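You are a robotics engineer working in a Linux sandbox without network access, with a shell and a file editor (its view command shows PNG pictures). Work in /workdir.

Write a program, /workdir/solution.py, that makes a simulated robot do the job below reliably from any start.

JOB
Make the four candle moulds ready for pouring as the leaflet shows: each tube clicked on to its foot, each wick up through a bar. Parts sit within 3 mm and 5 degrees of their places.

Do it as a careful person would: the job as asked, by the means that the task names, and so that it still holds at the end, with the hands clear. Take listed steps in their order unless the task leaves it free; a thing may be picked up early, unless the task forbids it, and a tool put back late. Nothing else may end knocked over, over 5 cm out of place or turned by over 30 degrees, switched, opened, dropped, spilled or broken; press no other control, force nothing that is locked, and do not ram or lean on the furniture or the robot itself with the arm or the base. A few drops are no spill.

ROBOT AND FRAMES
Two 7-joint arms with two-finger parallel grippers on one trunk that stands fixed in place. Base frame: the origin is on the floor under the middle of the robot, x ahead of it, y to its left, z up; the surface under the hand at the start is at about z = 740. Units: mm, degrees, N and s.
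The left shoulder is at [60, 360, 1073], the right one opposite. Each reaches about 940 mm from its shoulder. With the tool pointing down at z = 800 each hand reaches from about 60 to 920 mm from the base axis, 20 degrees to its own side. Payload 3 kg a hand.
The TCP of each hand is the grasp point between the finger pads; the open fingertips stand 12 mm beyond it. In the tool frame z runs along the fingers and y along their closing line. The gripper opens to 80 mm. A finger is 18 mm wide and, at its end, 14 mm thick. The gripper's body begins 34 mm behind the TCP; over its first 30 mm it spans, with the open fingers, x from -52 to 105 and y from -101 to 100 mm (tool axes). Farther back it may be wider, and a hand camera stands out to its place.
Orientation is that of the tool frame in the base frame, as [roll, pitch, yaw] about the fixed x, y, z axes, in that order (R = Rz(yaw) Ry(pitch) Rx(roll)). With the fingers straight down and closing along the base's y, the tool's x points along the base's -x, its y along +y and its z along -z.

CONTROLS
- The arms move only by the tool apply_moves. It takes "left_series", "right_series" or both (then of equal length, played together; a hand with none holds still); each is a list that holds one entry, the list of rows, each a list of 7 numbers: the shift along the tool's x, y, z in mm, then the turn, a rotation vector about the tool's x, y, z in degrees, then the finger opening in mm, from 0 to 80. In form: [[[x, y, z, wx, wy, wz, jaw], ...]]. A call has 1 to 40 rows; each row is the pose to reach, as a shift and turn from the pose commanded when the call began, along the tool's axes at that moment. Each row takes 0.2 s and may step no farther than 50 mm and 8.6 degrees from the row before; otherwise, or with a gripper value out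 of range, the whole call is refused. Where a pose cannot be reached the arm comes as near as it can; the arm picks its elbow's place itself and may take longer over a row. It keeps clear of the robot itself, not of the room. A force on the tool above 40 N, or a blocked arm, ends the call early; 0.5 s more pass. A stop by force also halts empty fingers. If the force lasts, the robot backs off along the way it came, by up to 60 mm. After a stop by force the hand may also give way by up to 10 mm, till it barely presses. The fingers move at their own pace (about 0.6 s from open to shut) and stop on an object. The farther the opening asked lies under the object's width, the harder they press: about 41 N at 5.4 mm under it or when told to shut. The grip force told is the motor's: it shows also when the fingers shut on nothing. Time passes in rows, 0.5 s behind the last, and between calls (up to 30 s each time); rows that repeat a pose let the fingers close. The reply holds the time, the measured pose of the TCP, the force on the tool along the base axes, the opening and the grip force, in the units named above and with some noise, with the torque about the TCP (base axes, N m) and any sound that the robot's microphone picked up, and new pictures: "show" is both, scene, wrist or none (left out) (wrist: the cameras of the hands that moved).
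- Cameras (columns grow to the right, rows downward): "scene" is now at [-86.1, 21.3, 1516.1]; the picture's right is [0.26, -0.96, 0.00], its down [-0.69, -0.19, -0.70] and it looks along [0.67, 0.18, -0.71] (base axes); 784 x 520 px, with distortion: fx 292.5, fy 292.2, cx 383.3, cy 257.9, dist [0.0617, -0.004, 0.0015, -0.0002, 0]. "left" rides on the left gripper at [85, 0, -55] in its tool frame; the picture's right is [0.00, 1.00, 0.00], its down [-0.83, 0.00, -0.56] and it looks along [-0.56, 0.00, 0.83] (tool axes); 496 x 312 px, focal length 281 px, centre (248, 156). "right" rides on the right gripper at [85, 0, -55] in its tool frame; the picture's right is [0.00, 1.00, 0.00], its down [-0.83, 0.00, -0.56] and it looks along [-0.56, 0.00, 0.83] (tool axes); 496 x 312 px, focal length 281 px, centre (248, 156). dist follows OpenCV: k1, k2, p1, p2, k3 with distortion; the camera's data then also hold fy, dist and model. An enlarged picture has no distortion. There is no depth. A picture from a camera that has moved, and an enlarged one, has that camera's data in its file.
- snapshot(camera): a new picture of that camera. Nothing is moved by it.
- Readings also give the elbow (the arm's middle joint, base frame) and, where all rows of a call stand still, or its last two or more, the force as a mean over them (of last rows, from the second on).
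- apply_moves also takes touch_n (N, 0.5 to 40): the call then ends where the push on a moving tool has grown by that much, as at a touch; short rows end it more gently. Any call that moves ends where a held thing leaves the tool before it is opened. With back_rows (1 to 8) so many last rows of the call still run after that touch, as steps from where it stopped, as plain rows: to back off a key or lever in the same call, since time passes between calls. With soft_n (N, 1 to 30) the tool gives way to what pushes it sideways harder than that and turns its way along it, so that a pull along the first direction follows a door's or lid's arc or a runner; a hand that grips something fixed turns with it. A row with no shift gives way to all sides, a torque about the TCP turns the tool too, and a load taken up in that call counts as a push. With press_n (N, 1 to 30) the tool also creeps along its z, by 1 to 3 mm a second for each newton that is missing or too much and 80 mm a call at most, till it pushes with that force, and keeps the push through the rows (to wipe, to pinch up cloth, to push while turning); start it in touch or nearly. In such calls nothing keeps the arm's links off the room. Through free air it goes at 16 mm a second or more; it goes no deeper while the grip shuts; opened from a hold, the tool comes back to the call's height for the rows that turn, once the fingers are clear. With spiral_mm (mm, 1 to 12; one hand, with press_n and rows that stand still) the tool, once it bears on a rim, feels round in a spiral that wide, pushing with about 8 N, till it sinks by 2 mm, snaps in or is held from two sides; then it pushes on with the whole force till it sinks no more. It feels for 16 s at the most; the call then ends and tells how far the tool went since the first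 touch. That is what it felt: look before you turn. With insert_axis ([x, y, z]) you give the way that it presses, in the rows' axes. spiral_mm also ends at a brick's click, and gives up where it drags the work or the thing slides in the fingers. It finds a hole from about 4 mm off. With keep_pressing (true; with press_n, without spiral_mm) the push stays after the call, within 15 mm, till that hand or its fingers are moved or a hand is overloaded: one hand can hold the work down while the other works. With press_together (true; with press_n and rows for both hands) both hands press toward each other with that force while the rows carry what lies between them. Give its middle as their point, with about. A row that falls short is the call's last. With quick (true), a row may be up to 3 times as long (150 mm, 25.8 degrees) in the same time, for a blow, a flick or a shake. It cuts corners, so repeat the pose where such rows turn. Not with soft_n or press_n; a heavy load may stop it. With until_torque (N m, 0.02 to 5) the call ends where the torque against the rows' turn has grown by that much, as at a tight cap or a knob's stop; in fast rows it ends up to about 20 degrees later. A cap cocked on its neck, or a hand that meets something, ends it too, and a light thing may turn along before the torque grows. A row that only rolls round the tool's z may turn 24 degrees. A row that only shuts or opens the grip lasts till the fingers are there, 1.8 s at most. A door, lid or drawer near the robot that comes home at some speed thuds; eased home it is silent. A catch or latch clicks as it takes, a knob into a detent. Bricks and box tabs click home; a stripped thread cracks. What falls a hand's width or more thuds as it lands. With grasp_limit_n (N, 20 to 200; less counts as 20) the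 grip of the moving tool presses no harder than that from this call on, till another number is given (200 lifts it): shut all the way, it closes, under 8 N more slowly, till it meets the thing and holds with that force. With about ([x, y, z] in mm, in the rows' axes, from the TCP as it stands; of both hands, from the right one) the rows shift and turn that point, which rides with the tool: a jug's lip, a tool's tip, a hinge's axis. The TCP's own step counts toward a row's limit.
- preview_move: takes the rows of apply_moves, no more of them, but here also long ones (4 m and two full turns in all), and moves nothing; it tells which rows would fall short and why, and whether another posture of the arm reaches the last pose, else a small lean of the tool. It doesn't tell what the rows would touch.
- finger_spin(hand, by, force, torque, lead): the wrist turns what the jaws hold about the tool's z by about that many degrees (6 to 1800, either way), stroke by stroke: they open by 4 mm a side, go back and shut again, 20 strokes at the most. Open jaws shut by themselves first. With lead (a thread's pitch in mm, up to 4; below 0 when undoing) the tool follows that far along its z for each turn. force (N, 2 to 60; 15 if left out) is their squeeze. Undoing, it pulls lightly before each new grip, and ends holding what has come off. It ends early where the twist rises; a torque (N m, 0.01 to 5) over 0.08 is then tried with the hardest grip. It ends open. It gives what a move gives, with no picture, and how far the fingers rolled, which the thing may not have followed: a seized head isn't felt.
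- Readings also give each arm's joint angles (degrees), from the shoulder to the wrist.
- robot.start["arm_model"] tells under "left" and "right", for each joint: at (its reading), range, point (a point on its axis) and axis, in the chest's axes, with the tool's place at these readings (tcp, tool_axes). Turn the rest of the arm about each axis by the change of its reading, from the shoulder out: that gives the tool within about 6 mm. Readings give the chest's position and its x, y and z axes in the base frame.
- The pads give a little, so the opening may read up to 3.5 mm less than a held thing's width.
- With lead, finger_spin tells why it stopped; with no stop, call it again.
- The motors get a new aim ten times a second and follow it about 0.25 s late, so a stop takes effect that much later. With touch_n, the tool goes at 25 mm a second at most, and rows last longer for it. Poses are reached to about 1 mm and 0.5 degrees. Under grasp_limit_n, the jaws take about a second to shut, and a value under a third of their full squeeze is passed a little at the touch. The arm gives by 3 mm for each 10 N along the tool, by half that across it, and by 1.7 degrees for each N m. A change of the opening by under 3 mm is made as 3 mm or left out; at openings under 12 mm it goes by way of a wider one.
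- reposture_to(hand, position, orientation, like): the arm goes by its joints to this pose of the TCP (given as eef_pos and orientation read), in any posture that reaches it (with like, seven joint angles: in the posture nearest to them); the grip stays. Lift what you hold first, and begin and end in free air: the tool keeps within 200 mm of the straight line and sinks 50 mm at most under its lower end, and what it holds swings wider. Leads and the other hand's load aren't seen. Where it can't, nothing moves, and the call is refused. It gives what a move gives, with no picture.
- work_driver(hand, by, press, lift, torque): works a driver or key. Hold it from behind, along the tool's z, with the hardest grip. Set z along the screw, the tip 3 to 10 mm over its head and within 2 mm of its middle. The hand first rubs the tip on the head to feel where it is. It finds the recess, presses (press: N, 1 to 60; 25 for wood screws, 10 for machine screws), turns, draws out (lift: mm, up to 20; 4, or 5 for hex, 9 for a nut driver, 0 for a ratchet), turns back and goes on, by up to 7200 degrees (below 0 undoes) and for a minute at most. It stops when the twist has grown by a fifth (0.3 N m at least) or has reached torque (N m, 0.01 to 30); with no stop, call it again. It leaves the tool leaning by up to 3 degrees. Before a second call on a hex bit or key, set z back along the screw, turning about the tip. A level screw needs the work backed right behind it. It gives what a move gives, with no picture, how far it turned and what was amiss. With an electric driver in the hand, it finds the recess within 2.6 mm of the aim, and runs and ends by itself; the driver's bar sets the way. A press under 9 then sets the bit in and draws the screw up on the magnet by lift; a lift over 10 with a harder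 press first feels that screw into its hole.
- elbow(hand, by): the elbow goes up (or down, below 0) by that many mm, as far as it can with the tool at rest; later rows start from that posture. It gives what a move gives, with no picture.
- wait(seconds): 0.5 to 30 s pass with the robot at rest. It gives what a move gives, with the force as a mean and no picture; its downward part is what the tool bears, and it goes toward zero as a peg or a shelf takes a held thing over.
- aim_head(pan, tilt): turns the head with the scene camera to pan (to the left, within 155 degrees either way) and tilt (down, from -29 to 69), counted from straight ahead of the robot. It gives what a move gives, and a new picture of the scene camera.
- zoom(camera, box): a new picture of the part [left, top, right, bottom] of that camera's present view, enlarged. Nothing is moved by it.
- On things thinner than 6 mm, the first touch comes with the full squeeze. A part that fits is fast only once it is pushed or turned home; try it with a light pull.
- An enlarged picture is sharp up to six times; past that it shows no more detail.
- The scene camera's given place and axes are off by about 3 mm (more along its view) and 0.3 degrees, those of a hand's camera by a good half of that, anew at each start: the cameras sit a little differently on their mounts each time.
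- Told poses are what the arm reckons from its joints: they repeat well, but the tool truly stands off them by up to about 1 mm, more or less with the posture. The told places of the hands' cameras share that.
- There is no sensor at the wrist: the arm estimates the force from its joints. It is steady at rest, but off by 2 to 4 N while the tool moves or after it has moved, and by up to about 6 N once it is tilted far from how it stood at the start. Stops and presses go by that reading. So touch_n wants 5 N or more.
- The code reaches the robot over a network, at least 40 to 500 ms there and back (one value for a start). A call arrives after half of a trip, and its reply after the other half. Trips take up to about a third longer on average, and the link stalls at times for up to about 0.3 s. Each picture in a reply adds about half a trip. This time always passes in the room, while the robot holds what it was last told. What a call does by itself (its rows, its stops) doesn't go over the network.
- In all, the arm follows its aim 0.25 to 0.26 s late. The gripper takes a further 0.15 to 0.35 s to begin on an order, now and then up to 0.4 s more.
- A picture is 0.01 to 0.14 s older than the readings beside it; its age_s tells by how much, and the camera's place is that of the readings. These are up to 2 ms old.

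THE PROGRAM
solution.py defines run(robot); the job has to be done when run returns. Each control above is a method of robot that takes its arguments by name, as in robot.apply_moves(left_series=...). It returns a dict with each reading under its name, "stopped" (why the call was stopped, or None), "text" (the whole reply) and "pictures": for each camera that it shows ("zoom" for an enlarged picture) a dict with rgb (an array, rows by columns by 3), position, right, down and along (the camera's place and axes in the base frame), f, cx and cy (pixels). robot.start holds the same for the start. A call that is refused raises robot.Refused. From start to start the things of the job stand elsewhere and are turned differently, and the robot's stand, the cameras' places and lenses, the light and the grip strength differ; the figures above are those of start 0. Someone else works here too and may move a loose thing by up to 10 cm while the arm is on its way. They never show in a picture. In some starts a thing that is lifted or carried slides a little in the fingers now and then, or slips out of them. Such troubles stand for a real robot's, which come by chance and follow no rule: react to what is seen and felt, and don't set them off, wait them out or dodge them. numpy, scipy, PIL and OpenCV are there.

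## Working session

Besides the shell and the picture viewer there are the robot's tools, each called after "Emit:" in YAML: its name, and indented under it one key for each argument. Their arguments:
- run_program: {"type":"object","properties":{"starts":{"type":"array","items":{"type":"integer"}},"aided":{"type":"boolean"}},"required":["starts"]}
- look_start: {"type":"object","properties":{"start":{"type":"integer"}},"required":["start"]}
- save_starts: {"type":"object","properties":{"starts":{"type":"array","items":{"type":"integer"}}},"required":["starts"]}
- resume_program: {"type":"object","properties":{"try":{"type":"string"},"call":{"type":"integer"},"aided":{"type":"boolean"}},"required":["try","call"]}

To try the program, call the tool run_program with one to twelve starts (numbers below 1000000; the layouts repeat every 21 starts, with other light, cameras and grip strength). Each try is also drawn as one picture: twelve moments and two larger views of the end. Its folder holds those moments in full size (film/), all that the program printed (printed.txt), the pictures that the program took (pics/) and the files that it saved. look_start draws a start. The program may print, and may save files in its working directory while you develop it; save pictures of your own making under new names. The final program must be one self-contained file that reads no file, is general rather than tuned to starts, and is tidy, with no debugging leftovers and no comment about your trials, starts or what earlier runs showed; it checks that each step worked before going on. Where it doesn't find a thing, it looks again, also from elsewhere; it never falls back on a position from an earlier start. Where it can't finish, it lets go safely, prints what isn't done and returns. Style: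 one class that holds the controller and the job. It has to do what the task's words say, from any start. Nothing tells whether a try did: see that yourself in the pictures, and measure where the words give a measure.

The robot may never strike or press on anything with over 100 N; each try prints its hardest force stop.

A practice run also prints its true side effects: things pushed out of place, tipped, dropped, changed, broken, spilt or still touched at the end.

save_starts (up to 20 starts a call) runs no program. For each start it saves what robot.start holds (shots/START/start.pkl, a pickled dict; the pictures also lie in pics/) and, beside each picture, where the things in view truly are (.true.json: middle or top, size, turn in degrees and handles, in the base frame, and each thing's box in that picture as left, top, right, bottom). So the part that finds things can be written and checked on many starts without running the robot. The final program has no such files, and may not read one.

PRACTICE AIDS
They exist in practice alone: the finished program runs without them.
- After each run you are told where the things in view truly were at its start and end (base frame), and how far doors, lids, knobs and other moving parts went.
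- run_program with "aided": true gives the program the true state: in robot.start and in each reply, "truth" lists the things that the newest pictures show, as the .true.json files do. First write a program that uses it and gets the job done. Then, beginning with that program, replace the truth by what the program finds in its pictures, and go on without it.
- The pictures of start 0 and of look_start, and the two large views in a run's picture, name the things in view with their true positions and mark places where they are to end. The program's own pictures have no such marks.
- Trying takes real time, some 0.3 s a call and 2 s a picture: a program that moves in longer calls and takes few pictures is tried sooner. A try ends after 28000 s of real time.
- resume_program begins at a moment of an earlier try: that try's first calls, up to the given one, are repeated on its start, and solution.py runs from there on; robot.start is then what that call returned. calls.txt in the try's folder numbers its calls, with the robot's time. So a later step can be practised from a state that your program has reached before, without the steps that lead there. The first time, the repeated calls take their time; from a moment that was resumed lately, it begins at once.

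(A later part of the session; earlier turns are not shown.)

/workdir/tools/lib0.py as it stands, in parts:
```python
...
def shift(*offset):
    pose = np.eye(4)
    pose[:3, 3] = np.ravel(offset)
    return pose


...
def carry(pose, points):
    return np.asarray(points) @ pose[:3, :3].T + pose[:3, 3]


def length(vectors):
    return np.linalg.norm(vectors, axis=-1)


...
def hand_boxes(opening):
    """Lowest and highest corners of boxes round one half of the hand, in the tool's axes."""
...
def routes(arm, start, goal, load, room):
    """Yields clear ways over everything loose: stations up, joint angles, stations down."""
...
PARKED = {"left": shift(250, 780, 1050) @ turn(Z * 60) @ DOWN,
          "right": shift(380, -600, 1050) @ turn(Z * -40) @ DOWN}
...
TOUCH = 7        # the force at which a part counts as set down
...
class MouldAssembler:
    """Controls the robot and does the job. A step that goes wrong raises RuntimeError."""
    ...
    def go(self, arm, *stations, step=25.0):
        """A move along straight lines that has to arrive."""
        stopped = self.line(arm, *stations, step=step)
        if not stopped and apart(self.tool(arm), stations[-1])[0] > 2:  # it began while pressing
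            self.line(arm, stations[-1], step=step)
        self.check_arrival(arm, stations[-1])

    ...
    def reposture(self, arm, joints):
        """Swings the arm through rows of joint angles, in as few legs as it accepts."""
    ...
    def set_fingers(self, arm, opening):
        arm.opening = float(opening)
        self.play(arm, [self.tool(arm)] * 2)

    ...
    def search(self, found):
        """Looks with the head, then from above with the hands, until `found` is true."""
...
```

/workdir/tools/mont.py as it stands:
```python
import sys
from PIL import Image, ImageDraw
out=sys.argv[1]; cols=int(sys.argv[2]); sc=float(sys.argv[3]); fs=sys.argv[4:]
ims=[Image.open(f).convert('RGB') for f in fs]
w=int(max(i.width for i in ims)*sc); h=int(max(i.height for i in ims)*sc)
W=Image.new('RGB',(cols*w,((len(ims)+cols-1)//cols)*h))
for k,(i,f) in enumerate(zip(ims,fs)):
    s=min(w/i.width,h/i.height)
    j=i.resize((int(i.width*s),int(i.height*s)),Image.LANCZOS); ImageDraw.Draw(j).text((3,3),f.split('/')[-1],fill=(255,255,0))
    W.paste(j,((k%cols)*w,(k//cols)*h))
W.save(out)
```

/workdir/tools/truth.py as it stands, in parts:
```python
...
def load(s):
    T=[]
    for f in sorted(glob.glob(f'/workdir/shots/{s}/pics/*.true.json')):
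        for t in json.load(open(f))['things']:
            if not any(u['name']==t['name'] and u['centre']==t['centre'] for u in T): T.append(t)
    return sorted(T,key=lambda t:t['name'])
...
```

View /tmp/m.png

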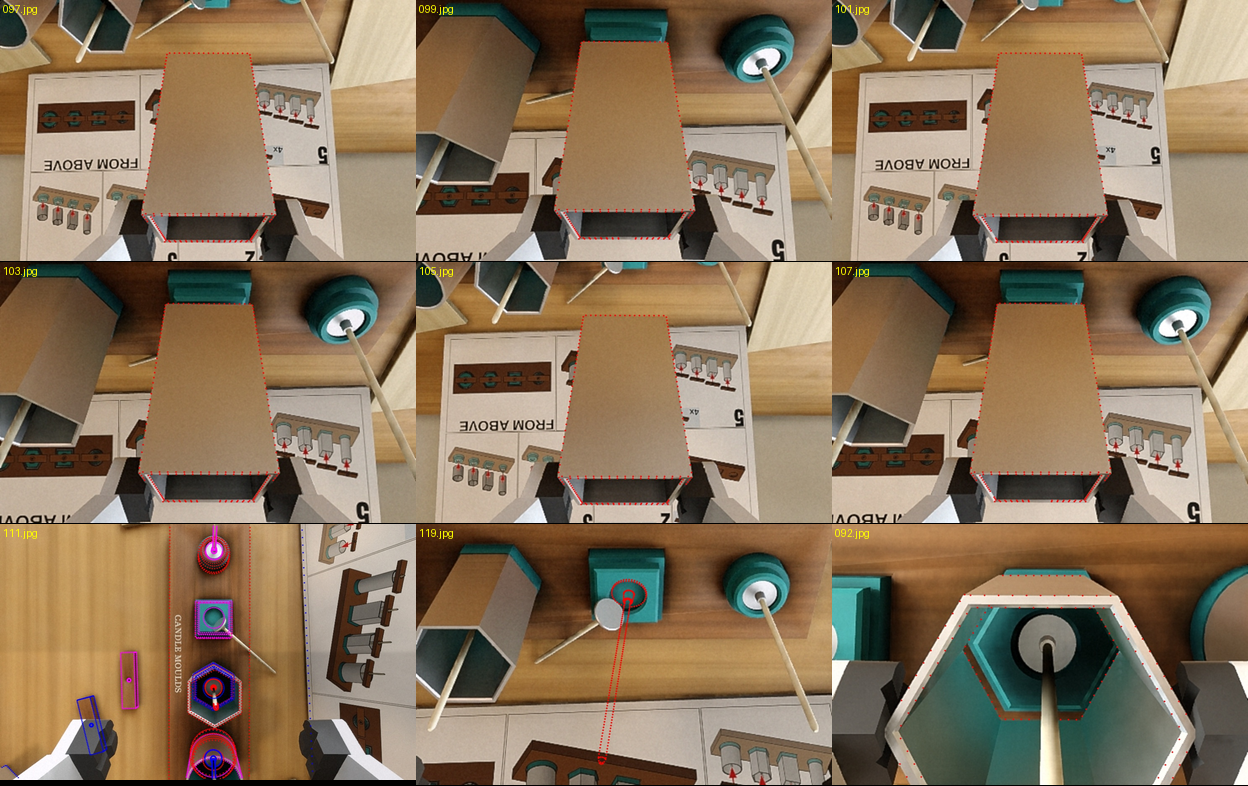

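```bash
cd /workdir && for s in 'wick of the slim' 'tube of the wide' 'tube of the hex'; do tools/sec 145 "$s" 1 | grep -vE 'settle|identify'; done; cd runs/025_start145/o; python ../../../tools/mont.py /tmp/m.png 3 0.42 074.jpg 076.jpg 079.jpg 083.jpg 085.jpg 090.jpg 
```

```text
== wick of the slim mould t305 call 214 cpu45
 plan left cost0.0 direct w3 pick [613 569 830 0 0 -7] place [721 304 868 0 0 5] 0.4s
 plan left cost0.0 direct w3 pick [617 567 841 0 0 -7] place [721 304 868 0 0 5] 0.3s
 fit wick 0.72 [617.7 566.7 806] t0.0 y13.5 d[0.1 -0.1 0] r[0 0 0] E[0.7 -0.3 0] y-78 t0 #073
 c221 l 12 T12} at [617.8 566.2 840.5] d[0.1 -0.5 -0.5] r[0 -0.4 0] F [1.3 0.3 1.2] gap 15.2 
 c222 l 2 at [617.8 566.2 840.5] d[0 0 0] r[0 0 0] F [1.1 0.4 1.3] gap 2.2 
 in_hand wick 0.77 [721.4 303.3 858.1] t0.2 y-0.2 d[0.1 -0.1 0] r[0.2 0.4 0] E[1.4 0.3 0.1] y-92 t0 #074
 track group 0.53 [715.5 180.2 751.9] t0.0 y-90.1 d[0 -0.5 -0.1] r[0 0 0] E[0.5 0.2 -0.1] y-90 t0 #075
 in_hand wick 0.77 [720.6 303.4 845] t0.4 y-0.2 d[0 0.2 0] r[0.1 0 0] E[0.6 0.4 0] y-92 t1 #076
 track group 0.56 [715.6 180.4 752] t0.0 y-90.0 d[0.2 0.2 -0.1] r[0 0 0] E[0.6 0.4 0] y-90 t0 #077
 c237 l 16 T7} at [720.6 303.1 867.6] d[0.2 -0.1 8] r[0.1 0.1 0.2] F [1.2 -0.7 -0.2] gap 2.2 part z833.1 TOUCH 
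 height 0.1
 c238 l 2 at [720.6 303.1 867.6] d[0 0 0] r[0 0 0] F [1.3 -0.5 -1.1] gap 15.2 
 track group 0.64 [715.4 180.4 751.9] t0.0 y-89.9 d[-0.3 -0.1 -0.1] r[0 0 0.1] E[0.4 0.4 -0.1] y-90 t0 #078
 track wick 0.71 [720.8 303.4 832.9] t0.1 y0.1 d[0.5 0.1 0] r[-0.1 -0.1 0] E[0.8 0.4 -0.1] y-92 t0 #079
 inspect 0.5 mm 0.1 deg
== tube of the wide mould t341 call 240 cpu47
 plan right cost2.5 direct w54 pick [779 -175 794 40 10 63] place [720 55 820 40 13 81] 1.9s
 plan right cost2.5 direct w54 pick [778 -173 794 40 10 62] place [720 55 820 40 13 81] 1.9s
 fit tube 0.92 [777.5 -171.6 779] t0.0 y13.5 d[0.1 0 0] r[0 0 0] E[62.5 -77.6 -5] y-78 t0 #082
 c249 r 12 T12} at [778 -173.3 794] d[0.1 0.2 -0.3] r[0 0.1 0.2] F [-1.8 0.4 0.4] gap 66.0 
 c250 r 2 at [778.1 -173.4 794] d[0.1 -0.1 0] r[0 -0.1 -0.1] F [-1.3 0.1 0.3] gap 53.0 
 in_hand tube 0.90 [720.6 57.2 938.8] t0.3 y0.0 d[-0.1 0.2 -0.1] r[0.1 0 0.1] E[-58.4 129.2 149.8] y-29 t0 #083
 track group 0.70 [713.1 182.3 752] t0.0 y-90.0 d[-2.2 2 -0.1] r[0 0 -0.1] E[-1.9 2.3 0] y-90 t0 #084
 in_hand tube 0.89 [718.2 59 821.7] t0.4 y0.1 d[-0.1 -0.4 -0.2] r[-0.1 0 -0.1] E[-60.8 131 32.7] y-29 t0 #085
 track group 0.74 [713.1 182 752.2] t0.0 y-90.0 d[0 -0.3 0.1] r[0 0 0] E[-1.9 2 0.2] y-90 t0 #086
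 c265 r 19 T7} at [719.4 57 821.2] d[1.1 -0.4 9.6] r[0.1 0.1 0] F [-0.6 -0.7 1.4] gap 53.0 part z806.4 TOUCH 
 height 1.7
 c266 r 17 T26} at [719.4 56.8 820] d[0 -0.2 20] r[-0.1 0 0.1] F [-0.4 -0.5 1.2] gap 53.0 part z805.2 TOUCH ['heard: snap']
 height -1.2
 c267 r 2 at [718.5 56.7 818.9] d[-0.9 -0.1 -1.1] r[0 0 -0.1] F [-0.9 -0.2 0.9] gap 60.0 
 inspect 0.0 mm 0.0 deg
== tube of the hexagon mould t388 call 268 cpu52
 plan right cost5.4 direct w56 pick [715 -95 814 38 17 75] place [716 143 840 38 -16 -109] 1.7s
 plan right cost5.6 direct w56 pick [714 -93 814 38 17 75] place [716 143 840 38 -16 -109] 1.7s
 fit tube 0.94 [714.4 -91.9 784.1] t0.0 y-17.9 d[0 -0.2 0] r[0 0 0] E[-0.6 2.1 0.1] y-78 t0 #089
 c276 r 12 T12} at [714 -94 815.3] d[0.2 -0.3 0.9] r[0.3 0.1 0.1] F [-0.3 -1.4 0.7] gap 68.0 
 c277 r 2 at [713.9 -94 815.2] d[-0.1 0 -0.1] r[0 0 0] F [-0.4 -1.2 0.6] gap 55.2 
 REFUSED reposture_to it found no way there; nothing moved
 REFUSED reposture_to it found no way there; nothing moved
 in_hand tube 0.86 [718.2 142.9 943.8] t0.4 y-89.8 d[0.2 -0.3 0.2] r[0.2 0 0.2] E[-0.8 0.9 -0.2] y-150 t0 #090
 track group 0.56 [714.6 181.9 752.1] t0.0 y-90.0 d[1.5 -0.2 0] r[0 0 0] E[-0.4 1.9 0.1] y-90 t0 #091
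 in_hand tube 0.91 [719.4 143.4 826.4] t0.4 y-89.8 d[-0.1 -0.1 -0.1] r[0.1 0 0.1] E[-0.6 1.4 -0.6] y-150 t0 #092
 track group 0.70 [714.8 181.3 752.2] t0.0 y-90.0 d[0.3 -0.6 0.1] r[0 0 0] E[-0.2 1.3 0.2] y-90 t0 #093
 c294 r 19 T7} at [717.5 142.6 842.1] d[-0.2 0.7 9.2] r[0 0 0.2] F [0.5 -0.6 2.3] gap 55.2 part z810.9 TOUCH 
 height 1.3
 c295 r 17 T26} at [717.3 142.5 840.6] d[-0.2 -0.1 19.7] r[0 -0.2 -0.1] F [1.5 -0.4 3.3] gap 55.2 part z809.4 TOUCH ['heard: snap']
 height -1.5
 c296 r 2 at [716.2 142.4 839.6] d[-1.1 -0.1 -1] r[0.1 0.3 0] F [1.0 -0.7 0.1] gap 62.2 
 inspect 0.0 mm 0.0 deg
```

View /tmp/m.png

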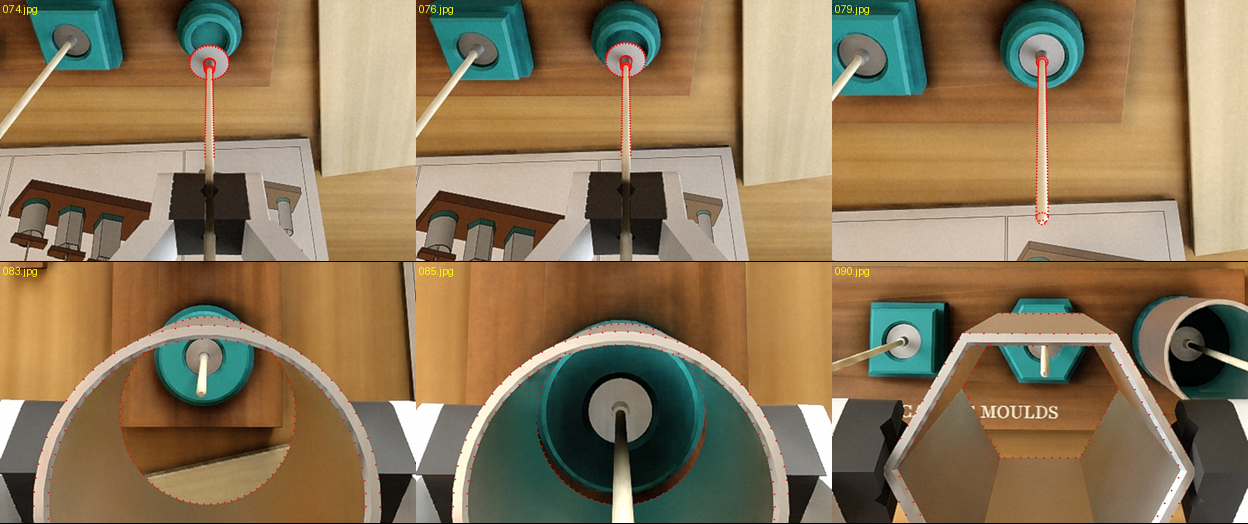

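```bash
cd /workdir && cat src/d_plan.py; grep -n "HAND\b\|^HAND\|^BODY\|^FINGER" src/*.py | head
```

```text
# ---------------------------------------------------------------------------- planning

DOWN = turn(Y * 180)
FINGER_BOXES = 3  # the first rows of hand_boxes
BALL = 60         # radius of the balls round the forearm


def make_arm(start, name):
    """An arm's joints in the base frame, and what the program keeps track of for it."""
    model = {key: np.array(value, float) for key, value in start["arm_model"][name].items()}
    chest, tool = shift(start["chest position"]), shift(model["tcp"])
    chest[:3, :3], tool[:3, :3] = np.transpose(start["chest axes"]), model["tool_axes"].T
    return Record(name=name, side=1 if name == "left" else -1, at=model["at"],
                  limits=model["range"].T, points=carry(chest, model["point"]),
                  axes=model["axis"] @ chest[:3, :3].T, home=chest @ tool,
                  opening=80.0, load=None, lens=np.eye(4))


def poses_along(stations, step):
    """Poses on straight lines through the stations, in steps that the arm accepts."""
    poses = []
    for a, b in zip(stations, stations[1:]):
        count = int(np.ceil(np.max(np.divide(apart(a, b), (step, 6)))))
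        way, twist = (b - a)[:3, 3], rotation_vector(b @ inv(a))
        poses += [shift(k * way) @ turned(a, k * twist) for k in np.linspace(0, 1, count + 1)[1:]]
    return poses


def linkage(arm, joints):
    """Points on the joints' axes, those axes and the tool's pose, for rows of joint angles."""
    frame, step = np.eye(4), np.tile(np.eye(4), (len(joints), 1, 1))
    points, axes = [], []
    for change, point, axis in zip((joints - arm.at).T, arm.points, arm.axes):
        step[:, :3, :3] = Rotation.from_rotvec(np.outer(change, axis), degrees=True).as_matrix()
        step[:, :3, 3] = point - step[:, :3, :3] @ point
        frame = frame @ step
        points.append(frame[:, :3, :3] @ point + frame[:, :3, 3])
        axes.append(frame[:, :3, :3] @ axis)
    return np.stack(points, 1), np.stack(axes, 1), frame @ arm.home


def postures(arm, tools):
    """How awkward each tool pose is (inf if it is out of reach), and its joint angles."""
    strain, angles = np.full(len(tools), np.inf), np.zeros((len(tools), 7))
    lean = swing(-Z, tools[:, :3, 2])
    across = Rotation.from_rotvec(-lean, degrees=True).apply(tools[:, :3, 1])
    wrist = tools[:, :3, 3] - 207 * tools[:, :3, 2] - arm.points[0]
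    bearing = np.degrees(np.arctan2(wrist[:, 1], wrist[:, 0]))
    roll = arm.side * (np.degrees(np.arctan2(-across[:, 0], across[:, 1])) - bearing)
    near = (length(lean) < 85) & (length(wrist) < 808)
    if not near.any():
        return strain, angles
    goals, joints = tools[near], np.tile([0.0, 30, 0, 95, 0, 55, 0], (near.sum(), 1))
    joints[:, 0], joints[:, 6] = -arm.side * bearing[near], (roll[near] + 225) % 360 - 225
    easy = arm.limits + [[25], [-25]]
    easy[:, 2] = 0  # the elbow stays up unless another joint nears its end
    for damping in np.geomspace(0.02, 1e-5, 16):
        points, axes, tool = linkage(arm, joints)
        error = np.hstack([np.degrees(goals[:, :3, 3] - tool[:, :3, 3]) / 300,
                           rotation_vector(goals @ inv(tool))])
        rates = np.dstack([np.cross(axes, tool[:, None, :3, 3] - points) / 300, axes])
        relief = (np.clip(joints, *easy) - joints) * (1, 1, 0.1, 1, 1, 1, 1.5)
        step = np.linalg.solve(rates @ rates.transpose(0, 2, 1) + damping * np.eye(7),
                               rates @ error[..., None] + damping * relief[..., None])[..., 0]
        joints += step / np.maximum(1, length(step) / 30)[:, None]
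    slack = np.minimum(joints - arm.limits[0], arm.limits[1] - joints).min(1)
    spare = 719 - length(points[:, 4] - arm.points[0])
    cost = ((length(lean[near]) / 45) ** 2 + (joints[:, 6] / 250) ** 2 + (joints[:, 2] / 40) ** 2
            + 3 * np.maximum(1 - slack / 30, 0) + 3 * np.maximum(1 - spare / 40, 0) ** 2
            + np.maximum(1 - joints[:, 5] / 15, 0))
    strain[near] = np.where((length(error) < 0.2) & (slack > 8) & (spare > 3), cost, np.inf)
    angles[near] = joints
    return strain, angles


def wrist_balls(arm, joints):
    """Middles of balls that enclose the wrist and the forearm, for rows of joint angles."""
    points, axes, _ = linkage(arm, joints)
    places = [(0, 0), (60, 0), (130, 0), (200, 0), (260, 0), (0, -70), (60, -65), (130, -55)]
    return points[:, 4:5] + arm.side * np.array(places) @ axes[:, 4:6]


def hand_boxes(opening):
    """Lowest and highest corners of boxes round one half of the hand, in the tool's axes."""
    y = opening / 2
    return np.array([[(-9, y, 3), (9, y + 15, 12)], [(-10, y, -9), (10, y + 20, 3)],
                     [(-11, y, -34), (11, y + 27, -9)], [(-21, 0, -58), (21, 103, -34)],
                     [(-32, 0, -105), (32, 103, -58)], [(-53, 0, -85), (-20, 18, -44)],
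                     [(73, 0, -84), (100, 15, -47)], [(100, 0, -84), (110, 15, -55)],
                     [(20, 0, -115), (100, 12, -75)], [(-50, 0, -290), (50, 50, -105)],
                     [(-25, 0, -150), (25, 95, -105)]])


def lowest_point(tool, opening, load):
    """The height down to which the hand and its load (points in the tool's axes) reach."""
    return min(box_floors(tool, hand_boxes(opening), Z).min(), carry(tool, load)[:, 2].min())


def box_floors(tool, boxes, up):
    """How far each of the hand's boxes, or its mirror image, reaches against a direction."""
    x, y, z = up @ tool[:3, :3]
    return (boxes * (x, -abs(y), z)).min(1).sum(1) + up @ tool[:3, 3]


def clearance(tool, opening, balls, room):
    """The gap between the arm and the room; the fingertips alone may come close from above."""
    boxes = hand_boxes(opening)
    floors = box_floors(tool, boxes, Z)
    tips = floors[:FINGER_BOXES].min() - 0.5
    if tips < room.table:
        return 0.0
    points = room.points[room.points[:, 2] > min(tips, floors[FINGER_BOXES:].min() - 25)]
    local = (points - tool[:3, 3]) @ tool[:3, :3]
    local[:, 1] = np.abs(local[:, 1])
    near = np.all((local > (-78, -1, -300)) & (local < (135, 128, 37)), 1)
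    outside = np.maximum(boxes[:, 0] - local[near, None], local[near, None] - boxes[:, 1])
    gaps = length(np.maximum(outside, 0))
    gaps[points[near, 2] < tips, :FINGER_BOXES] = np.inf
    high = points[points[:, 2] > balls[:, 2].min() - BALL - 25]
    return min(gaps.min(initial=25), floors[FINGER_BOXES:].min() - room.table,
               box_floors(tool, boxes, room.wall[:3]).min() - room.wall[3],
               length(high[:, None] - balls).min(initial=np.inf) - BALL,
               balls[:, 2].min() - BALL - room.table)


def ways_out(tool, picking):
    """Shifts of the tool that have to be clear: up and, for picking, back along the fingers."""
    return [*np.outer((0, 25, 55, 110), Z), *np.outer((-25, -55, -95) * picking, tool[:3, 2])]


def best_holds(arm, shape, grips, pose, room, picking=True):
    """For each grip of a shape at this pose: the lowest cost, and the tool pose that has it."""
    tools = pose @ np.array(shape.twins) @ np.array([g.tool for g in grips])[:, None]
    strain, joints = postures(arm, tools.reshape(-1, 4, 4))
    strain = strain.reshape(tools.shape[:2])
    usable = np.isfinite(strain)
    if usable.any():
        outside = tools[usable] @ shift(0, 0, -95) if picking else shift(110 * Z) @ tools[usable]
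        strain[usable] = np.maximum(strain[usable], postures(arm, outside)[0])
    for other in room.shunned:
        strain += 5 * np.all(abs(tools - other) < (0.4, 0.4, 0.4, 15), (2, 3))
    balls = wrist_balls(arm, joints).reshape(*strain.shape, -1, 3)
    costs, chosen = np.full(len(tools), np.inf), tools[:, 0].copy()
    for i, hold in enumerate(grips):
        if hold.skew and abs(pose[2, 2]) > 0.5:
            continue
        opening = hold.wide if picking else hold.ajar
        for k in np.argsort(strain[i]):
            tool, gap, cost = tools[i, k], np.inf, strain[i, k]
            for way in ways_out(tool, picking) if cost < costs[i] else ():
                gap = min(gap, clearance(shift(way) @ tool, opening, balls[i, k] + way, room))
                cost = strain[i, k] + max(14 / gap - 1, 0) if gap > 2 else np.inf
                if cost >= costs[i]:
                    break
            if cost < costs[i]:
                costs[i], chosen[i] = cost, tool
    return costs, chosen


def cheapest(arms, grips, first, second):
    """The best move between two places, given each arm's best holds at both."""
    costs = np.array([a[0] + b[0] + [g.cost for g in grips] for a, b in zip(first, second)])
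    side, index = np.unravel_index(costs.argmin(), costs.shape)
    return Record(cost=costs.min(), arm=arms[side], grip=grips[index], seat=None, drag=False,
                  pick=first[side][1][index], place=second[side][1][index])


def gaps_along(arm, tools, room, joints=None):
    """The clearance at each tool pose; -inf where it is out of reach."""
    strain, joints = postures(arm, np.array(tools)) if joints is None else (0, joints)
    gaps = [clearance(tool, arm.grip.ajar if arm.load else arm.opening, balls, room)
            for tool, balls in zip(tools, wrist_balls(arm, joints))]
    return np.where(np.isfinite(strain), gaps, -np.inf)


def routes(arm, start, goal, load, room):
    """Yields clear ways over everything loose: stations up, joint angles, stations down."""
    heights = sorted(product((0, 15, 35, 70, 130), repeat=2), key=np.ptp)
    for extras, pull in product(heights, (0, 80, 180)):
        legs = []
        for end, extra in zip((start, goal), extras):
            rise = room.top + 22 + extra - lowest_point(end, arm.opening, load)
            top = shift(Z * max(rise, 0)) @ end
            inward = np.r_[arm.points[0, :2] - end[:2, 3], 0]
            if length(inward) < 420:  # so near, the arm can't fold enough to rise straight up
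                top = shift(unit(inward) * -pull / 2) @ top
            legs.append([end, top, shift(unit(inward) * pull * (length(inward) > 600)) @ top])
        strain, (first, last) = postures(arm, np.array([leg[2] for leg in legs]))
        joints = np.linspace(first, last, 4 + int(abs(last - first).max() / 5))
        swept = linkage(arm, joints)[2]
        if (np.isfinite(strain).all() and gaps_along(arm, swept, room, joints).min() > 14
                and min(lowest_point(tool, arm.opening, load) for tool in swept) > room.top + 14):
            up, down = (gaps_along(arm, leg[:1] + poses_along(leg, 30), room) for leg in legs)
            if up.min() >= min(up[0], 0) and down.min() > 0.5:
                yield legs[0], joints, legs[1][::-1]

src/b_parts.py:15:HAND_CAMERA = np.array([85.0, 0, -55])  # in the tool's axes
src/b_parts.py:162:FINGER_EDGES = finger_edges()
src/b_parts.py:165:FINGER = make_shape("finger", 4, [block(20, 17, 46)])
src/d_plan.py:5:FINGER_BOXES = 3  # the first rows of hand_boxes
```

```bash
cd /workdir && sed -n 283,302p runs/025_start145/calls.txt | cut -c1-150; cat > /tmp/t.py <<'EOF'
import sys,pickle; sys.path.insert(0,'tools')
from lib0 import *
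np.set_printoptions(precision=1,suppress=True)
name,args,k,r,truth=pickle.load(open('runs/025_start145/o/092.pkl','rb'))
tool=args[2]; print(tool)
for t in truth:
    if 'wick' in t['name'] and 'bar' not in t['name']: print(t)
tool2=tool.copy(); tool2[:3,3]=(716.2,142.4,839.6)
for T in (tool,tool2):
  for z in (889,880,870):
    p=carry(inv(T),[720.2,223.9,z]); q=p.copy(); q[1]=abs(q[1]); b=hand_boxes(62)
    print(z,p,length(np.maximum(np.maximum(b[:,0]-q,q-b[:,1]),0)))
name,args,k,r,truth=pickle.load(open('runs/025_start145/o/094.pkl','rb'))
for t in truth:
    if 'wick' in t['name'] and 'bar' not in t['name']: print(t)
EOF
python /tmp/t.py; ls runs/025_start145/film
```

```text
283 415.8 s apply_moves
284 415.8 s zoom
285 418.7 s apply_moves
286 419.6 s apply_moves
287 420.6 s apply_moves
288 421.6 s apply_moves
289 421.6 s zoom
290 422.9 s apply_moves
291 423.8 s apply_moves
292 424.8 s apply_moves
293 425.8 s apply_moves
294 429.5 s apply_moves
295 433.2 s apply_moves
296 434.6 s apply_moves
297 436.4 s apply_moves
298 438.0 s apply_moves
299 441.5 s reposture_to
300 442.6 s apply_moves
301 446.1 s reposture_to
302 447.3 s apply_moves
[[  0.8   0.    0.6 717.3]
 [  0.   -1.    0.  142.8]
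 [  0.6  -0.   -0.8 857.6]
 [  0.    0.    0.    1. ]]
{'name': 'tabbed wick', 'centre': [720.0, 303.0, 833.0], 'size': [20.0, 20.0, 110.0], 'yaw': -92.0, 'tilt': 0, 'foot_top_z': [778.0, 888.0]}
{'name': 'tabbed wick', 'centre': [720.0, 224.0, 833.0], 'size': [20.0, 20.0, 110.0], 'yaw': -107.0, 'tilt': 0, 'foot_top_z': [778.0, 888.0]}
{'name': 'tabbed wick', 'centre': [720.0, 140.0, 833.0], 'size': [20.0, 20.0, 110.0], 'yaw': -99.0, 'tilt': 0, 'foot_top_z': [778.0, 888.0]}
{'name': 'tabbed wick', 'centre': [720.0, 56.0, 833.0], 'size': [20.0, 20.0, 110.0], 'yaw': -110.0, 'tilt': 0, 'foot_top_z': [778.0, 888.0]}
889 [ 21.8 -81.2 -22.3] [ 45.2  35.1  25.6  11.7  35.7  78.8  87.2 107.5  87.   88.4  82.7]
880 [ 16.3 -81.2 -15.3] [ 40.3  31.5  23.8  18.7  42.7  78.3  92.8 113.9  91.5  95.   89.7]
870 [ 10.1 -81.1  -7.4] [ 36.7  30.1  23.2  26.6  50.6  78.9  99.5 121.3  97.2 102.4  97.6]
889 [ 33.9 -81.7 -35.8] [58.3 47.2 33.  12.9 22.3 83.8 78.1 95.9 80.  76.1 69.8]
880 [ 28.3 -81.6 -28.7] [ 51.5  40.8  29.3   9.   29.3  81.3  82.3 101.4  83.6  82.6  76.4]
870 [ 22.1 -81.6 -20.9] [ 44.8  35.   26.1  13.2  37.1  79.7  87.8 108.   88.2  89.9  84.1]
{'name': 'tabbed wick', 'centre': [720.0, 303.0, 833.0], 'size': [20.0, 20.0, 110.0], 'yaw': -92.0, 'tilt': 0, 'foot_top_z': [778.0, 888.0]}
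{'name': 'tabbed wick', 'centre': [759.0, 176.0, 770.0], 'size': [20.0, 20.0, 110.0], 'yaw': -153.0, 'tilt': 111, 'foot_top_z': [737.0, 802.0]}
{'name': 'tabbed wick', 'centre': [719.0, 141.0, 833.0], 'size': [20.0, 20.0, 110.0], 'yaw': -99.0, 'tilt': 0, 'foot_top_z': [778.0, 888.0]}
{'name': 'tabbed wick', 'centre': [720.0, 56.0, 833.0], 'size': [20.0, 20.0, 110.0], 'yaw': -110.0, 'tilt': 0, 'foot_top_z': [778.0, 888.0]}
00_0s.png
01_46s.png
02_93s.png
03_136s.png
04_192s.png
05_298s.png
06_413s.png
07_619s.png
08_695s.png
09_786s.png
10_981s.png
11_1145s.png
```

```bash
cd /workdir && cat > solution.py <<'EOF'
def run(robot):
    r=robot.snapshot(camera="scene")
    print([(t['centre'],t['tilt']) for t in r['truth'] if t['name']=='tabbed wick'], r.get('right_eef_pos'), robot.start.get('right_eef_pos'), 'arm_model' in robot.start)
    r=robot.wait(seconds=2)
    r=robot.snapshot(camera="right")
    print([(t['centre'],t['tilt']) for t in r['truth'] if t['name']=='tabbed wick'])
EOF
```

```text
(no output)
```

Emit:
resume_program:
  try: "025_start145"
  call: 295
  aided: true

```text
start 145: the program ran to its end; ended at 436 s after 3 calls; force stops 0; side effects: moulds hexagon tube is still touched; picture: runs/026_start145/film.png
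truly, at the start (base frame, mm): mould base middle [715.0, 180.0, 752.0], turned -90.0 degrees; slim mould foot middle [688.0, 553.0, 761.0], turned -175.0 degrees; tabbed wick middle [617.0, 567.0, 806.0], turned -78.0 degrees; wick bar middle [852.0, -240.0, 753.0], turned -37.0 degrees; square mould foot middle [545.0, 661.0, 753.0], turned 29.0 degrees; tabbed wick middle [629.0, 512.0, 806.0], turned -78.0 degrees; wick bar middle [880.0, -181.0, 751.0], turned -50.0 degrees; hexagon mould foot middle [718.0, 486.0, 761.0], turned 106.0 degrees; tabbed wick middle [640.0, 457.0, 806.0], turned -78.0 degrees; wick bar middle [559.0, 85.0, 745.0], turned 107.0 degrees; wide mould foot middle [798.0, 621.0, 761.0], turned -163.0 degrees; tabbed wick middle [652.0, 402.0, 806.0], turned -78.0 degrees; wick bar middle [608.0, 145.0, 745.0], turned 92.0 degrees; slim mould tube middle [660.0, -315.0, 788.0], turned 136.0 degrees; square mould tube middle [779.0, -72.0, 789.0], turned -29.0 degrees; hexagon mould tube middle [715.0, -94.0, 784.0], turned -78.0 degrees
truly, at the end (base frame, mm): mould base middle [715.0, 180.0, 752.0], turned -90.0 degrees; slim mould foot middle [720.0, 303.0, 769.0], turned 156.0 degrees; tabbed wick middle [720.0, 303.0, 833.0], turned -92.0 degrees; square mould foot middle [720.0, 224.0, 769.0], turned 0.0 degrees; tabbed wick middle [720.0, 224.0, 833.0], turned -107.0 degrees; wick bar middle [880.0, -181.0, 751.0], turned -50.0 degrees; hexagon mould foot middle [720.0, 142.0, 770.0], turned 150.0 degrees; tabbed wick middle [719.0, 141.0, 833.0], turned -99.0 degrees; wick bar middle [559.0, 85.0, 745.0], turned 107.0 degrees; wide mould foot middle [720.0, 57.0, 769.0], turned 141.0 degrees; tabbed wick middle [720.0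, 56.0, 833.0], turned -110.0 degrees; wick bar middle [608.0, 145.0, 745.0], turned 92.0 degrees; square mould tube middle [779.0, -72.0, 789.0], turned -29.0 degrees; hexagon mould tube middle [720.0, 142.0, 810.0], turned -150.0 degrees; wide mould tube middle [720.0, 57.0, 805.0], turned 167.0 degrees; candle mould set leaflet middle [939.0, 184.0, 873.0], turned -87.0 degrees
[([720.0, 303.0, 833.0], 0), ([720.0, 224.0, 833.0], 0), ([720.0, 141.0, 833.0], 0), ([720.0, 56.0, 833.0], 0)] None [717.1, 142.6, 840.7] True
[([720.0, 303.0, 833.0], 0), ([720.0, 224.0, 833.0], 0), ([719.0, 141.0, 833.0], 0), ([720.0, 56.0, 833.0], 0)]
```

```bash
cd /workdir && cat tools/lib0.py > solution.py && cat >> solution.py <<'EOF'
def run(robot):
    import pickle
    np.set_printoptions(precision=0,suppress=True)
    j=MouldAssembler(robot); arm=j.arms[1]
    def w(tag):
        r=robot.snapshot(camera="scene")
        print(tag,j.tool(arm)[:3,3],[(t['centre'],t['tilt']) for t in r['truth'] if t['name']=='tabbed wick' and 150<t['centre'][1]<280])
    j.set_fingers(arm,63); w('open')
    j.go(arm,shift(60*Z)@j.tool(arm),step=12); w('lift')
    robot.wait(seconds=1); w('wait')
    room=j.room(); room.top=888
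    for up,across,down in routes(arm,j.tool(arm),PARKED['right'],[12*Z],room):
        j.go(arm,*up[1:],step=35); w('up')
        print(across[0],across[-1],j.state['right_joint angles'])
        j.reposture(arm,across); w('across'); break
EOF
```

```text
(no output)
```

Emit:
resume_program:
  try: "025_start145"
  call: 295
  aided: true

```text
start 145: the program ran to its end; ended at 443 s after 10 calls; force stops 0; side effects: none; picture: runs/027_start145/film.png
truly, at the start (base frame, mm): mould base middle [715.0, 180.0, 752.0], turned -90.0 degrees; slim mould foot middle [688.0, 553.0, 761.0], turned -175.0 degrees; tabbed wick middle [617.0, 567.0, 806.0], turned -78.0 degrees; wick bar middle [852.0, -240.0, 753.0], turned -37.0 degrees; square mould foot middle [545.0, 661.0, 753.0], turned 29.0 degrees; tabbed wick middle [629.0, 512.0, 806.0], turned -78.0 degrees; wick bar middle [880.0, -181.0, 751.0], turned -50.0 degrees; hexagon mould foot middle [718.0, 486.0, 761.0], turned 106.0 degrees; tabbed wick middle [640.0, 457.0, 806.0], turned -78.0 degrees; wick bar middle [559.0, 85.0, 745.0], turned 107.0 degrees; wide mould foot middle [798.0, 621.0, 761.0], turned -163.0 degrees; tabbed wick middle [652.0, 402.0, 806.0], turned -78.0 degrees; wick bar middle [608.0, 145.0, 745.0], turned 92.0 degrees; slim mould tube middle [660.0, -315.0, 788.0], turned 136.0 degrees; square mould tube middle [779.0, -72.0, 789.0], turned -29.0 degrees; hexagon mould tube middle [715.0, -94.0, 784.0], turned -78.0 degrees
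truly, at the end (base frame, mm): mould base middle [715.0, 180.0, 752.0], turned -90.0 degrees; slim mould foot middle [720.0, 303.0, 769.0], turned 156.0 degrees; tabbed wick middle [720.0, 303.0, 833.0], turned -92.0 degrees; wick bar middle [852.0, -240.0, 753.0], turned -37.0 degrees; square mould foot middle [720.0, 224.0, 769.0], turned 0.0 degrees; tabbed wick middle [720.0, 224.0, 833.0], turned -107.0 degrees; wick bar middle [880.0, -181.0, 751.0], turned -50.0 degrees; hexagon mould foot middle [719.0, 142.0, 769.0], turned 150.0 degrees; wick bar middle [559.0, 85.0, 745.0], turned 107.0 degrees; wide mould foot middle [720.0, 57.0, 769.0], turned 141.0 degrees; tabbed wick middle [720.0, 56.0, 833.0], turned -110.0 degrees; wick bar middle [608.0, 145.0, 745.0], turned 92.0 degrees; slim mould tube middle [660.0, -315.0, 788.0], turned 136.0 degrees; square mould tube middle [779.0, -72.0, 789.0], turned -29.0 degrees; hexagon mould tube middle [719.0, 142.0, 810.0], turned -150.0 degrees; wide mould tube middle [720.0, 57.0, 805.0], turned 167.0 degrees
open [716. 142. 840.] [([720.0, 224.0, 833.0], 0)]
lift [716. 142. 900.] [([720.0, 224.0, 833.0], 0)]
wait [716. 142. 900.] [([720.0, 224.0, 833.0], 0)]
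up [716. 142. 925.] [([720.0, 224.0, 833.0], 0)]
[  48.   50.  -12.   76.  -32.   30. -113.] [-37. -24.  -0. 147.  -0.  57.   3.] [45.2, 49.3, -8.1, 75.4, -37.1, 31.0, -110.6]
across [ 380. -600. 1050.] [([720.0, 224.0, 833.0], 0)]
```

```bash
cd /workdir && cat > solution.py <<'EOF'
def run(robot):
    s=robot.start
    print({k:s[k] for k in s if k in('left_eef_pos','left_orientation','left_joint angles','right_eef_pos','left_elbow')},[l for l in s['text'].split('\n') if not l.startswith(('left_','right_','chest','head','t:'))])
    for i in range(2):
        r=robot.snapshot(camera="scene")
        print([(t['centre'],t['tilt']) for t in r['truth'] if t['name']=='tabbed wick'])
        r=robot.wait(seconds=1)
EOF
```

```text
(no output)
```

Emit:
resume_program:
  try: "025_start145"
  call: 301
  aided: true

```text
start 145: the program ran to its end; ended at 450 s after 4 calls; force stops 0; side effects: none; picture: runs/028_start145/film.png
truly, at the start (base frame, mm): mould base middle [715.0, 180.0, 752.0], turned -90.0 degrees; slim mould foot middle [688.0, 553.0, 761.0], turned -175.0 degrees; tabbed wick middle [617.0, 567.0, 806.0], turned -78.0 degrees; wick bar middle [852.0, -240.0, 753.0], turned -37.0 degrees; square mould foot middle [545.0, 661.0, 753.0], turned 29.0 degrees; tabbed wick middle [629.0, 512.0, 806.0], turned -78.0 degrees; wick bar middle [880.0, -181.0, 751.0], turned -50.0 degrees; hexagon mould foot middle [718.0, 486.0, 761.0], turned 106.0 degrees; tabbed wick middle [640.0, 457.0, 806.0], turned -78.0 degrees; wick bar middle [559.0, 85.0, 745.0], turned 107.0 degrees; wide mould foot middle [798.0, 621.0, 761.0], turned -163.0 degrees; tabbed wick middle [652.0, 402.0, 806.0], turned -78.0 degrees; wick bar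 middle [608.0, 145.0, 745.0], turned 92.0 degrees; slim mould tube middle [660.0, -315.0, 788.0], turned 136.0 degrees; square mould tube middle [779.0, -72.0, 789.0], turned -29.0 degrees; hexagon mould tube middle [715.0, -94.0, 784.0], turned -78.0 degrees
truly, at the end (base frame, mm): mould base middle [715.0, 180.0, 752.0], turned -90.0 degrees; wick bar middle [852.0, -240.0, 753.0], turned -37.0 degrees; square mould foot middle [720.0, 224.0, 769.0], turned 0.0 degrees; tabbed wick middle [720.0, 224.0, 833.0], turned -107.0 degrees; wick bar middle [880.0, -181.0, 751.0], turned -50.0 degrees; hexagon mould foot middle [720.0, 142.0, 769.0], turned 150.0 degrees; wick bar middle [559.0, 85.0, 745.0], turned 107.0 degrees; wide mould foot middle [720.0, 57.0, 769.0], turned 141.0 degrees; tabbed wick middle [720.0, 56.0, 833.0], turned -110.0 degrees; wick bar middle [608.0, 145.0, 745.0], turned 92.0 degrees; slim mould tube middle [660.0, -315.0, 788.0], turned 136.0 degrees; square mould tube middle [779.0, -72.0, 789.0], turned -29.0 degrees; hexagon mould tube middle [720.0, 142.0, 810.0], turned -150.0 degrees; wide mould tube middle [720.0, 57.0, 805.0], turned 167.0 degrees; mould tube board middle [715.0, -140.0, 744.0], turned -78.0 degrees; candle mould set leaflet middle [939.0, 184.0, 873.0], turned -87.0 degrees
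{'left_eef_pos': [750.5, -55.2, 924.2], 'left_orientation': [-179.7, 20.0, 152.0], 'left_joint angles': [30.9, 46.5, 0.3, 76.8, -1.7, 36.7, 4.2], 'left_elbow': [305.0, 212.7, 1230.9], 'right_eef_pos': [379.9, -599.4, 1049.5]} []
[([720.0, 224.0, 833.0], 0), ([719.0, 141.0, 833.0], 0), ([720.0, 56.0, 833.0], 0)]
[([720.0, 224.0, 833.0], 0), ([719.0, 141.0, 833.0], 0), ([720.0, 56.0, 833.0], 0)]
```

Emit:
resume_program:
  try: "025_start145"
  call: 302
  aided: true

```text
start 145: the program ran to its end; ended at 451 s after 4 calls; force stops 0; side effects: none; picture: runs/029_start145/film.png
truly, at the start (base frame, mm): mould base middle [715.0, 180.0, 752.0], turned -90.0 degrees; slim mould foot middle [688.0, 553.0, 761.0], turned -175.0 degrees; tabbed wick middle [617.0, 567.0, 806.0], turned -78.0 degrees; wick bar middle [852.0, -240.0, 753.0], turned -37.0 degrees; square mould foot middle [545.0, 661.0, 753.0], turned 29.0 degrees; tabbed wick middle [629.0, 512.0, 806.0], turned -78.0 degrees; wick bar middle [880.0, -181.0, 751.0], turned -50.0 degrees; hexagon mould foot middle [718.0, 486.0, 761.0], turned 106.0 degrees; tabbed wick middle [640.0, 457.0, 806.0], turned -78.0 degrees; wick bar middle [559.0, 85.0, 745.0], turned 107.0 degrees; wide mould foot middle [798.0, 621.0, 761.0], turned -163.0 degrees; tabbed wick middle [652.0, 402.0, 806.0], turned -78.0 degrees; wick bar middle [608.0, 145.0, 745.0], turned 92.0 degrees; slim mould tube middle [660.0, -315.0, 788.0], turned 136.0 degrees; square mould tube middle [779.0, -72.0, 789.0], turned -29.0 degrees; hexagon mould tube middle [715.0, -94.0, 784.0], turned -78.0 degrees
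truly, at the end (base frame, mm): mould base middle [715.0, 180.0, 752.0], turned -90.0 degrees; wick bar middle [852.0, -240.0, 753.0], turned -37.0 degrees; square mould foot middle [720.0, 224.0, 769.0], turned 0.0 degrees; tabbed wick middle [750.0, 171.0, 774.0], turned -159.0 degrees; wick bar middle [880.0, -181.0, 751.0], turned -50.0 degrees; hexagon mould foot middle [720.0, 142.0, 769.0], turned 150.0 degrees; wick bar middle [559.0, 85.0, 745.0], turned 107.0 degrees; wide mould foot middle [720.0, 57.0, 769.0], turned 141.0 degrees; tabbed wick middle [720.0, 56.0, 833.0], turned -110.0 degrees; wick bar middle [608.0, 145.0, 745.0], turned 92.0 degrees; slim mould tube middle [660.0, -315.0, 788.0], turned 136.0 degrees; square mould tube middle [779.0, -72.0, 789.0], turned -29.0 degrees; hexagon mould tube middle [720.0, 142.0, 810.0], turned -150.0 degrees; wide mould tube middle [720.0, 57.0, 805.0], turned 167.0 degrees; mould tube board middle [715.0, -140.0, 744.0], turned -78.0 degrees; candle mould set leaflet middle [939.0, 184.0, 873.0], turned -87.0 degrees
{'left_eef_pos': [750.0, -54.2, 921.7], 'left_orientation': [-180.0, 20.2, 151.6], 'left_joint angles': [30.8, 46.5, 0.4, 77.3, -2.0, 36.1, 4.0], 'left_elbow': [305.0, 212.7, 1230.9], 'right_eef_pos': [379.9, -599.5, 1050.1]} ["left joints allow a turn about the tool's z of: [240.0, -130.0]"]
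[([750.0, 171.0, 774.0], 105), ([720.0, 56.0, 833.0], 0)]
[([750.0, 171.0, 774.0], 105), ([720.0, 56.0, 833.0], 0)]
```

```bash
cd /workdir && cat > tools/lg <<'EOF'
#!/bin/bash
# lg START: newest log of that start
f=$(ls /workdir/runs/*_start$1/log.txt | tail -1); shift
sed 's/  */ /g; s/\[ /[/g; s/ \]/]/g; s/\. / /g; s/\.\]/]/g; s/-0 /0 /g; s/-0\]/0]/g; s/,//g; s/stopped in row [0-9]* ([a-z ]*): the force on the tool changed by as much as was asked[^[]*/TOUCH /; s/TRUE err/E/; s/{.touch_n.: /T/' $f
EOF
tools/sec 145 'wick of the square' 2 | tail -n +10; tools/sec 145 'wick of the square' 3;  tools/sec 145 'wick of the square' 4; tools/sec 145 'wick of the square' 8; grep -n -A32 "^def make_wick" src/b_parts.py; grep -n -A22 "^def grip" src/b_parts.py
```

```text
 at c483 None []
 stock c488 #127 
 stock c494 #128 
 stock c503 #129 
 stock c509 #130 
 stock c517 #131 
 stock c523 #132 
 stock c531 #133 
 stock c539 #134 wick[586 398 752]t103s54(E184)
== wick of the square mould t759 call 539 cpu133
 plan left cost12.5 RELAY w3 pick [582 410 764 -33 -55 97] place [433 -164 781 70 -16 -39] 0.9s
!!! c539 wick of the square mould: the left arm has no clear way
 at c539 None []
 stock c544 #135 
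 stock c550 #136 
== wick of the square mould t769 call 550 cpu135
 plan left cost17.5 RELAY w3 pick [582 410 764 -33 -55 97] place [433 -164 781 70 -16 -39] 0.9s
!!! c550 wick of the square mould: the left arm has no clear way
 at c550 None []
 stock c559 #137 
 stock c564 #138 
== wick of the square mould t815 call 606 cpu145
 plan left cost37.5 RELAY w3 pick [582 410 764 -33 -55 97] place [433 -164 781 70 -16 -39] 0.9s
!!! c606 wick of the square mould: the left arm has no clear way
 at c606 None []
 stock c615 #145 
 stock c620 #146 
29:def grip(point, lean, width, cost=0.0, across=0, skew=0):
30-    """The tool in a part's frame: pads on the point, leaning about their closing line.
31-
32-    across turns that line about the part's z; skew about its x, which only does for lying parts.
33-    """
34-    tool = turn(Z * across) @ shift(point) @ turn(X * skew) @ turn(Y * lean) @ FLIP
35-    span = width + abs(skew) * 0.7
36-    return Record(tool=tool @ shift(0, 0, -3), cost=cost, skew=skew, width=width,
37-                  least=max(width - 4.5, 0.4), most=span + 2.5,
38-                  ajar=min(max(span + 6, 15), 80), wide=min(span + 12, 80))
39-
40-
41-def fingertip(lean, side):
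42-    """The open hand with the tip of one finger on the origin, and the other a little higher."""
43-    tool = turn(X * 8 * side) @ turn(Y * lean) @ FLIP
44-    tips = carry(tool, list(product((-8, 8), (-52, -42, 42, 52), [12])))
45-    lowest = tips[tips[:, 2] < tips[:, 2].min() + 3]
46-    return Record(tool=shift(-lowest.mean(0)) @ tool, cost=0, skew=0, width=80, wide=80, ajar=80)
47-
48-
49-def pad_reach(lean):
50-    """How far a leaning pad reaches below its middle."""
51-    return 3 + 6 * (abs(np.sin(np.radians(lean))) + abs(np.cos(np.radians(lean))))
```

```bash
cd /workdir && cat > /tmp/t.py <<'EOF'
import glob,re
for f in sorted(glob.glob('runs/*/log.txt')):
    run=f.split('/')[1]; 
    if int(run[:3])<9: continue
    out=[]; sec=''
    for l in open(f):
        if l.startswith('=='): sec=' '.join(l.split()[1:5:3])+' c'+l.split('call')[1].split()[0]
        if '!!!' in l and 'slipped' not in l: out.append(sec+':'+l.split(':')[1].strip()[:22])
        m=re.search(r'identify (\w+) ([\d.]+) .* d\[([^\]]*)\]',l)
        if m and float(m[2])>0.42:
            d=[float(x) for x in m[3].split()]
            if (d[0]**2+d[1]**2)**.5>12: out.append(sec+':moved%.0f'%(d[0]**2+d[1]**2)**.5)
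    print(run,'; '.join(out[:4]))
EOF
python /tmp/t.py
```

```text
009_start9 
010_start9 
011_start9 
012_start9 
013_start13 
013_start18 tube square c264:moved23
013_start2 
014_start18 tube square c294:its seat is not where ; tube slim c357:its seat is not where 
014_start9 tube hexagon c288:the right arm has no c; tube square c353:its seat is not where ; bar wide c461:the pictures of it do ; bar square c635:the right arm has no c
015_start0 foot square c74:no grip reaches it; foot square c81:no grip reaches it; foot square c86:no grip reaches it; foot square c91:no grip reaches it
015_start5 tube hexagon c277:the right arm did not ; bar wide c412:no grip reaches it; bar square c503:no grip reaches it; bar slim c536:no grip reaches it
015_start7 tube slim c395:moved13; tube slim c443:the right arm has no c; bar hexagon c538:it sits askew; bar hexagon c589:it has slid too far in
015_start9 tube hexagon c259:the right arm has no c; bar hexagon c436:it has slid too far in; bar hexagon c436:there is no place to s; bar hexagon c436:there is no place to s
016_start0 foot square c74:the fingertip does not; foot square c74:the left arm did not a; foot square c84:the left arm did not a
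016_start15 tube square c333:moved16
016_start16 foot square c74:the left arm did not a
016_start5 bar square c504:it is not where it was; bar slim c621:moved22; bar slim c621:moved12; bar slim c621:it is not where it was
017_start1 
017_start13 tube wide c268:it does not go home; tube wide c344:it does not go home; tube wide c422:it does not go home; tube wide c502:its seat is not where 
017_start20 
017_start3 
018_start13 
018_start5 wick wide c149:the left arm did not a; bar wide c451:the fingertip does not
018_start7 tube slim c449:moved16; bar wide c524:it is not to be seen i; bar wide c587:it does not go home; bar square c735:it is not where it was
018_start9 tube square c296:its seat is not where 
019_start10 
019_start11 
019_start2 foot hexagon c72:moved64; foot hexagon c72:moved16; bar square c451:it is not where it was
019_start4 
019_start6 
019_start8 Traceback (most recent call last):
  File "/tmp/t.py", line 8, in <module>
    if '!!!' in l and 'slipped' not in l: out.append(sec+':'+l.split(':')[1].strip()[:22])
                                                             ~~~~~~~~~~~~^^^
IndexError: list index out of range
```

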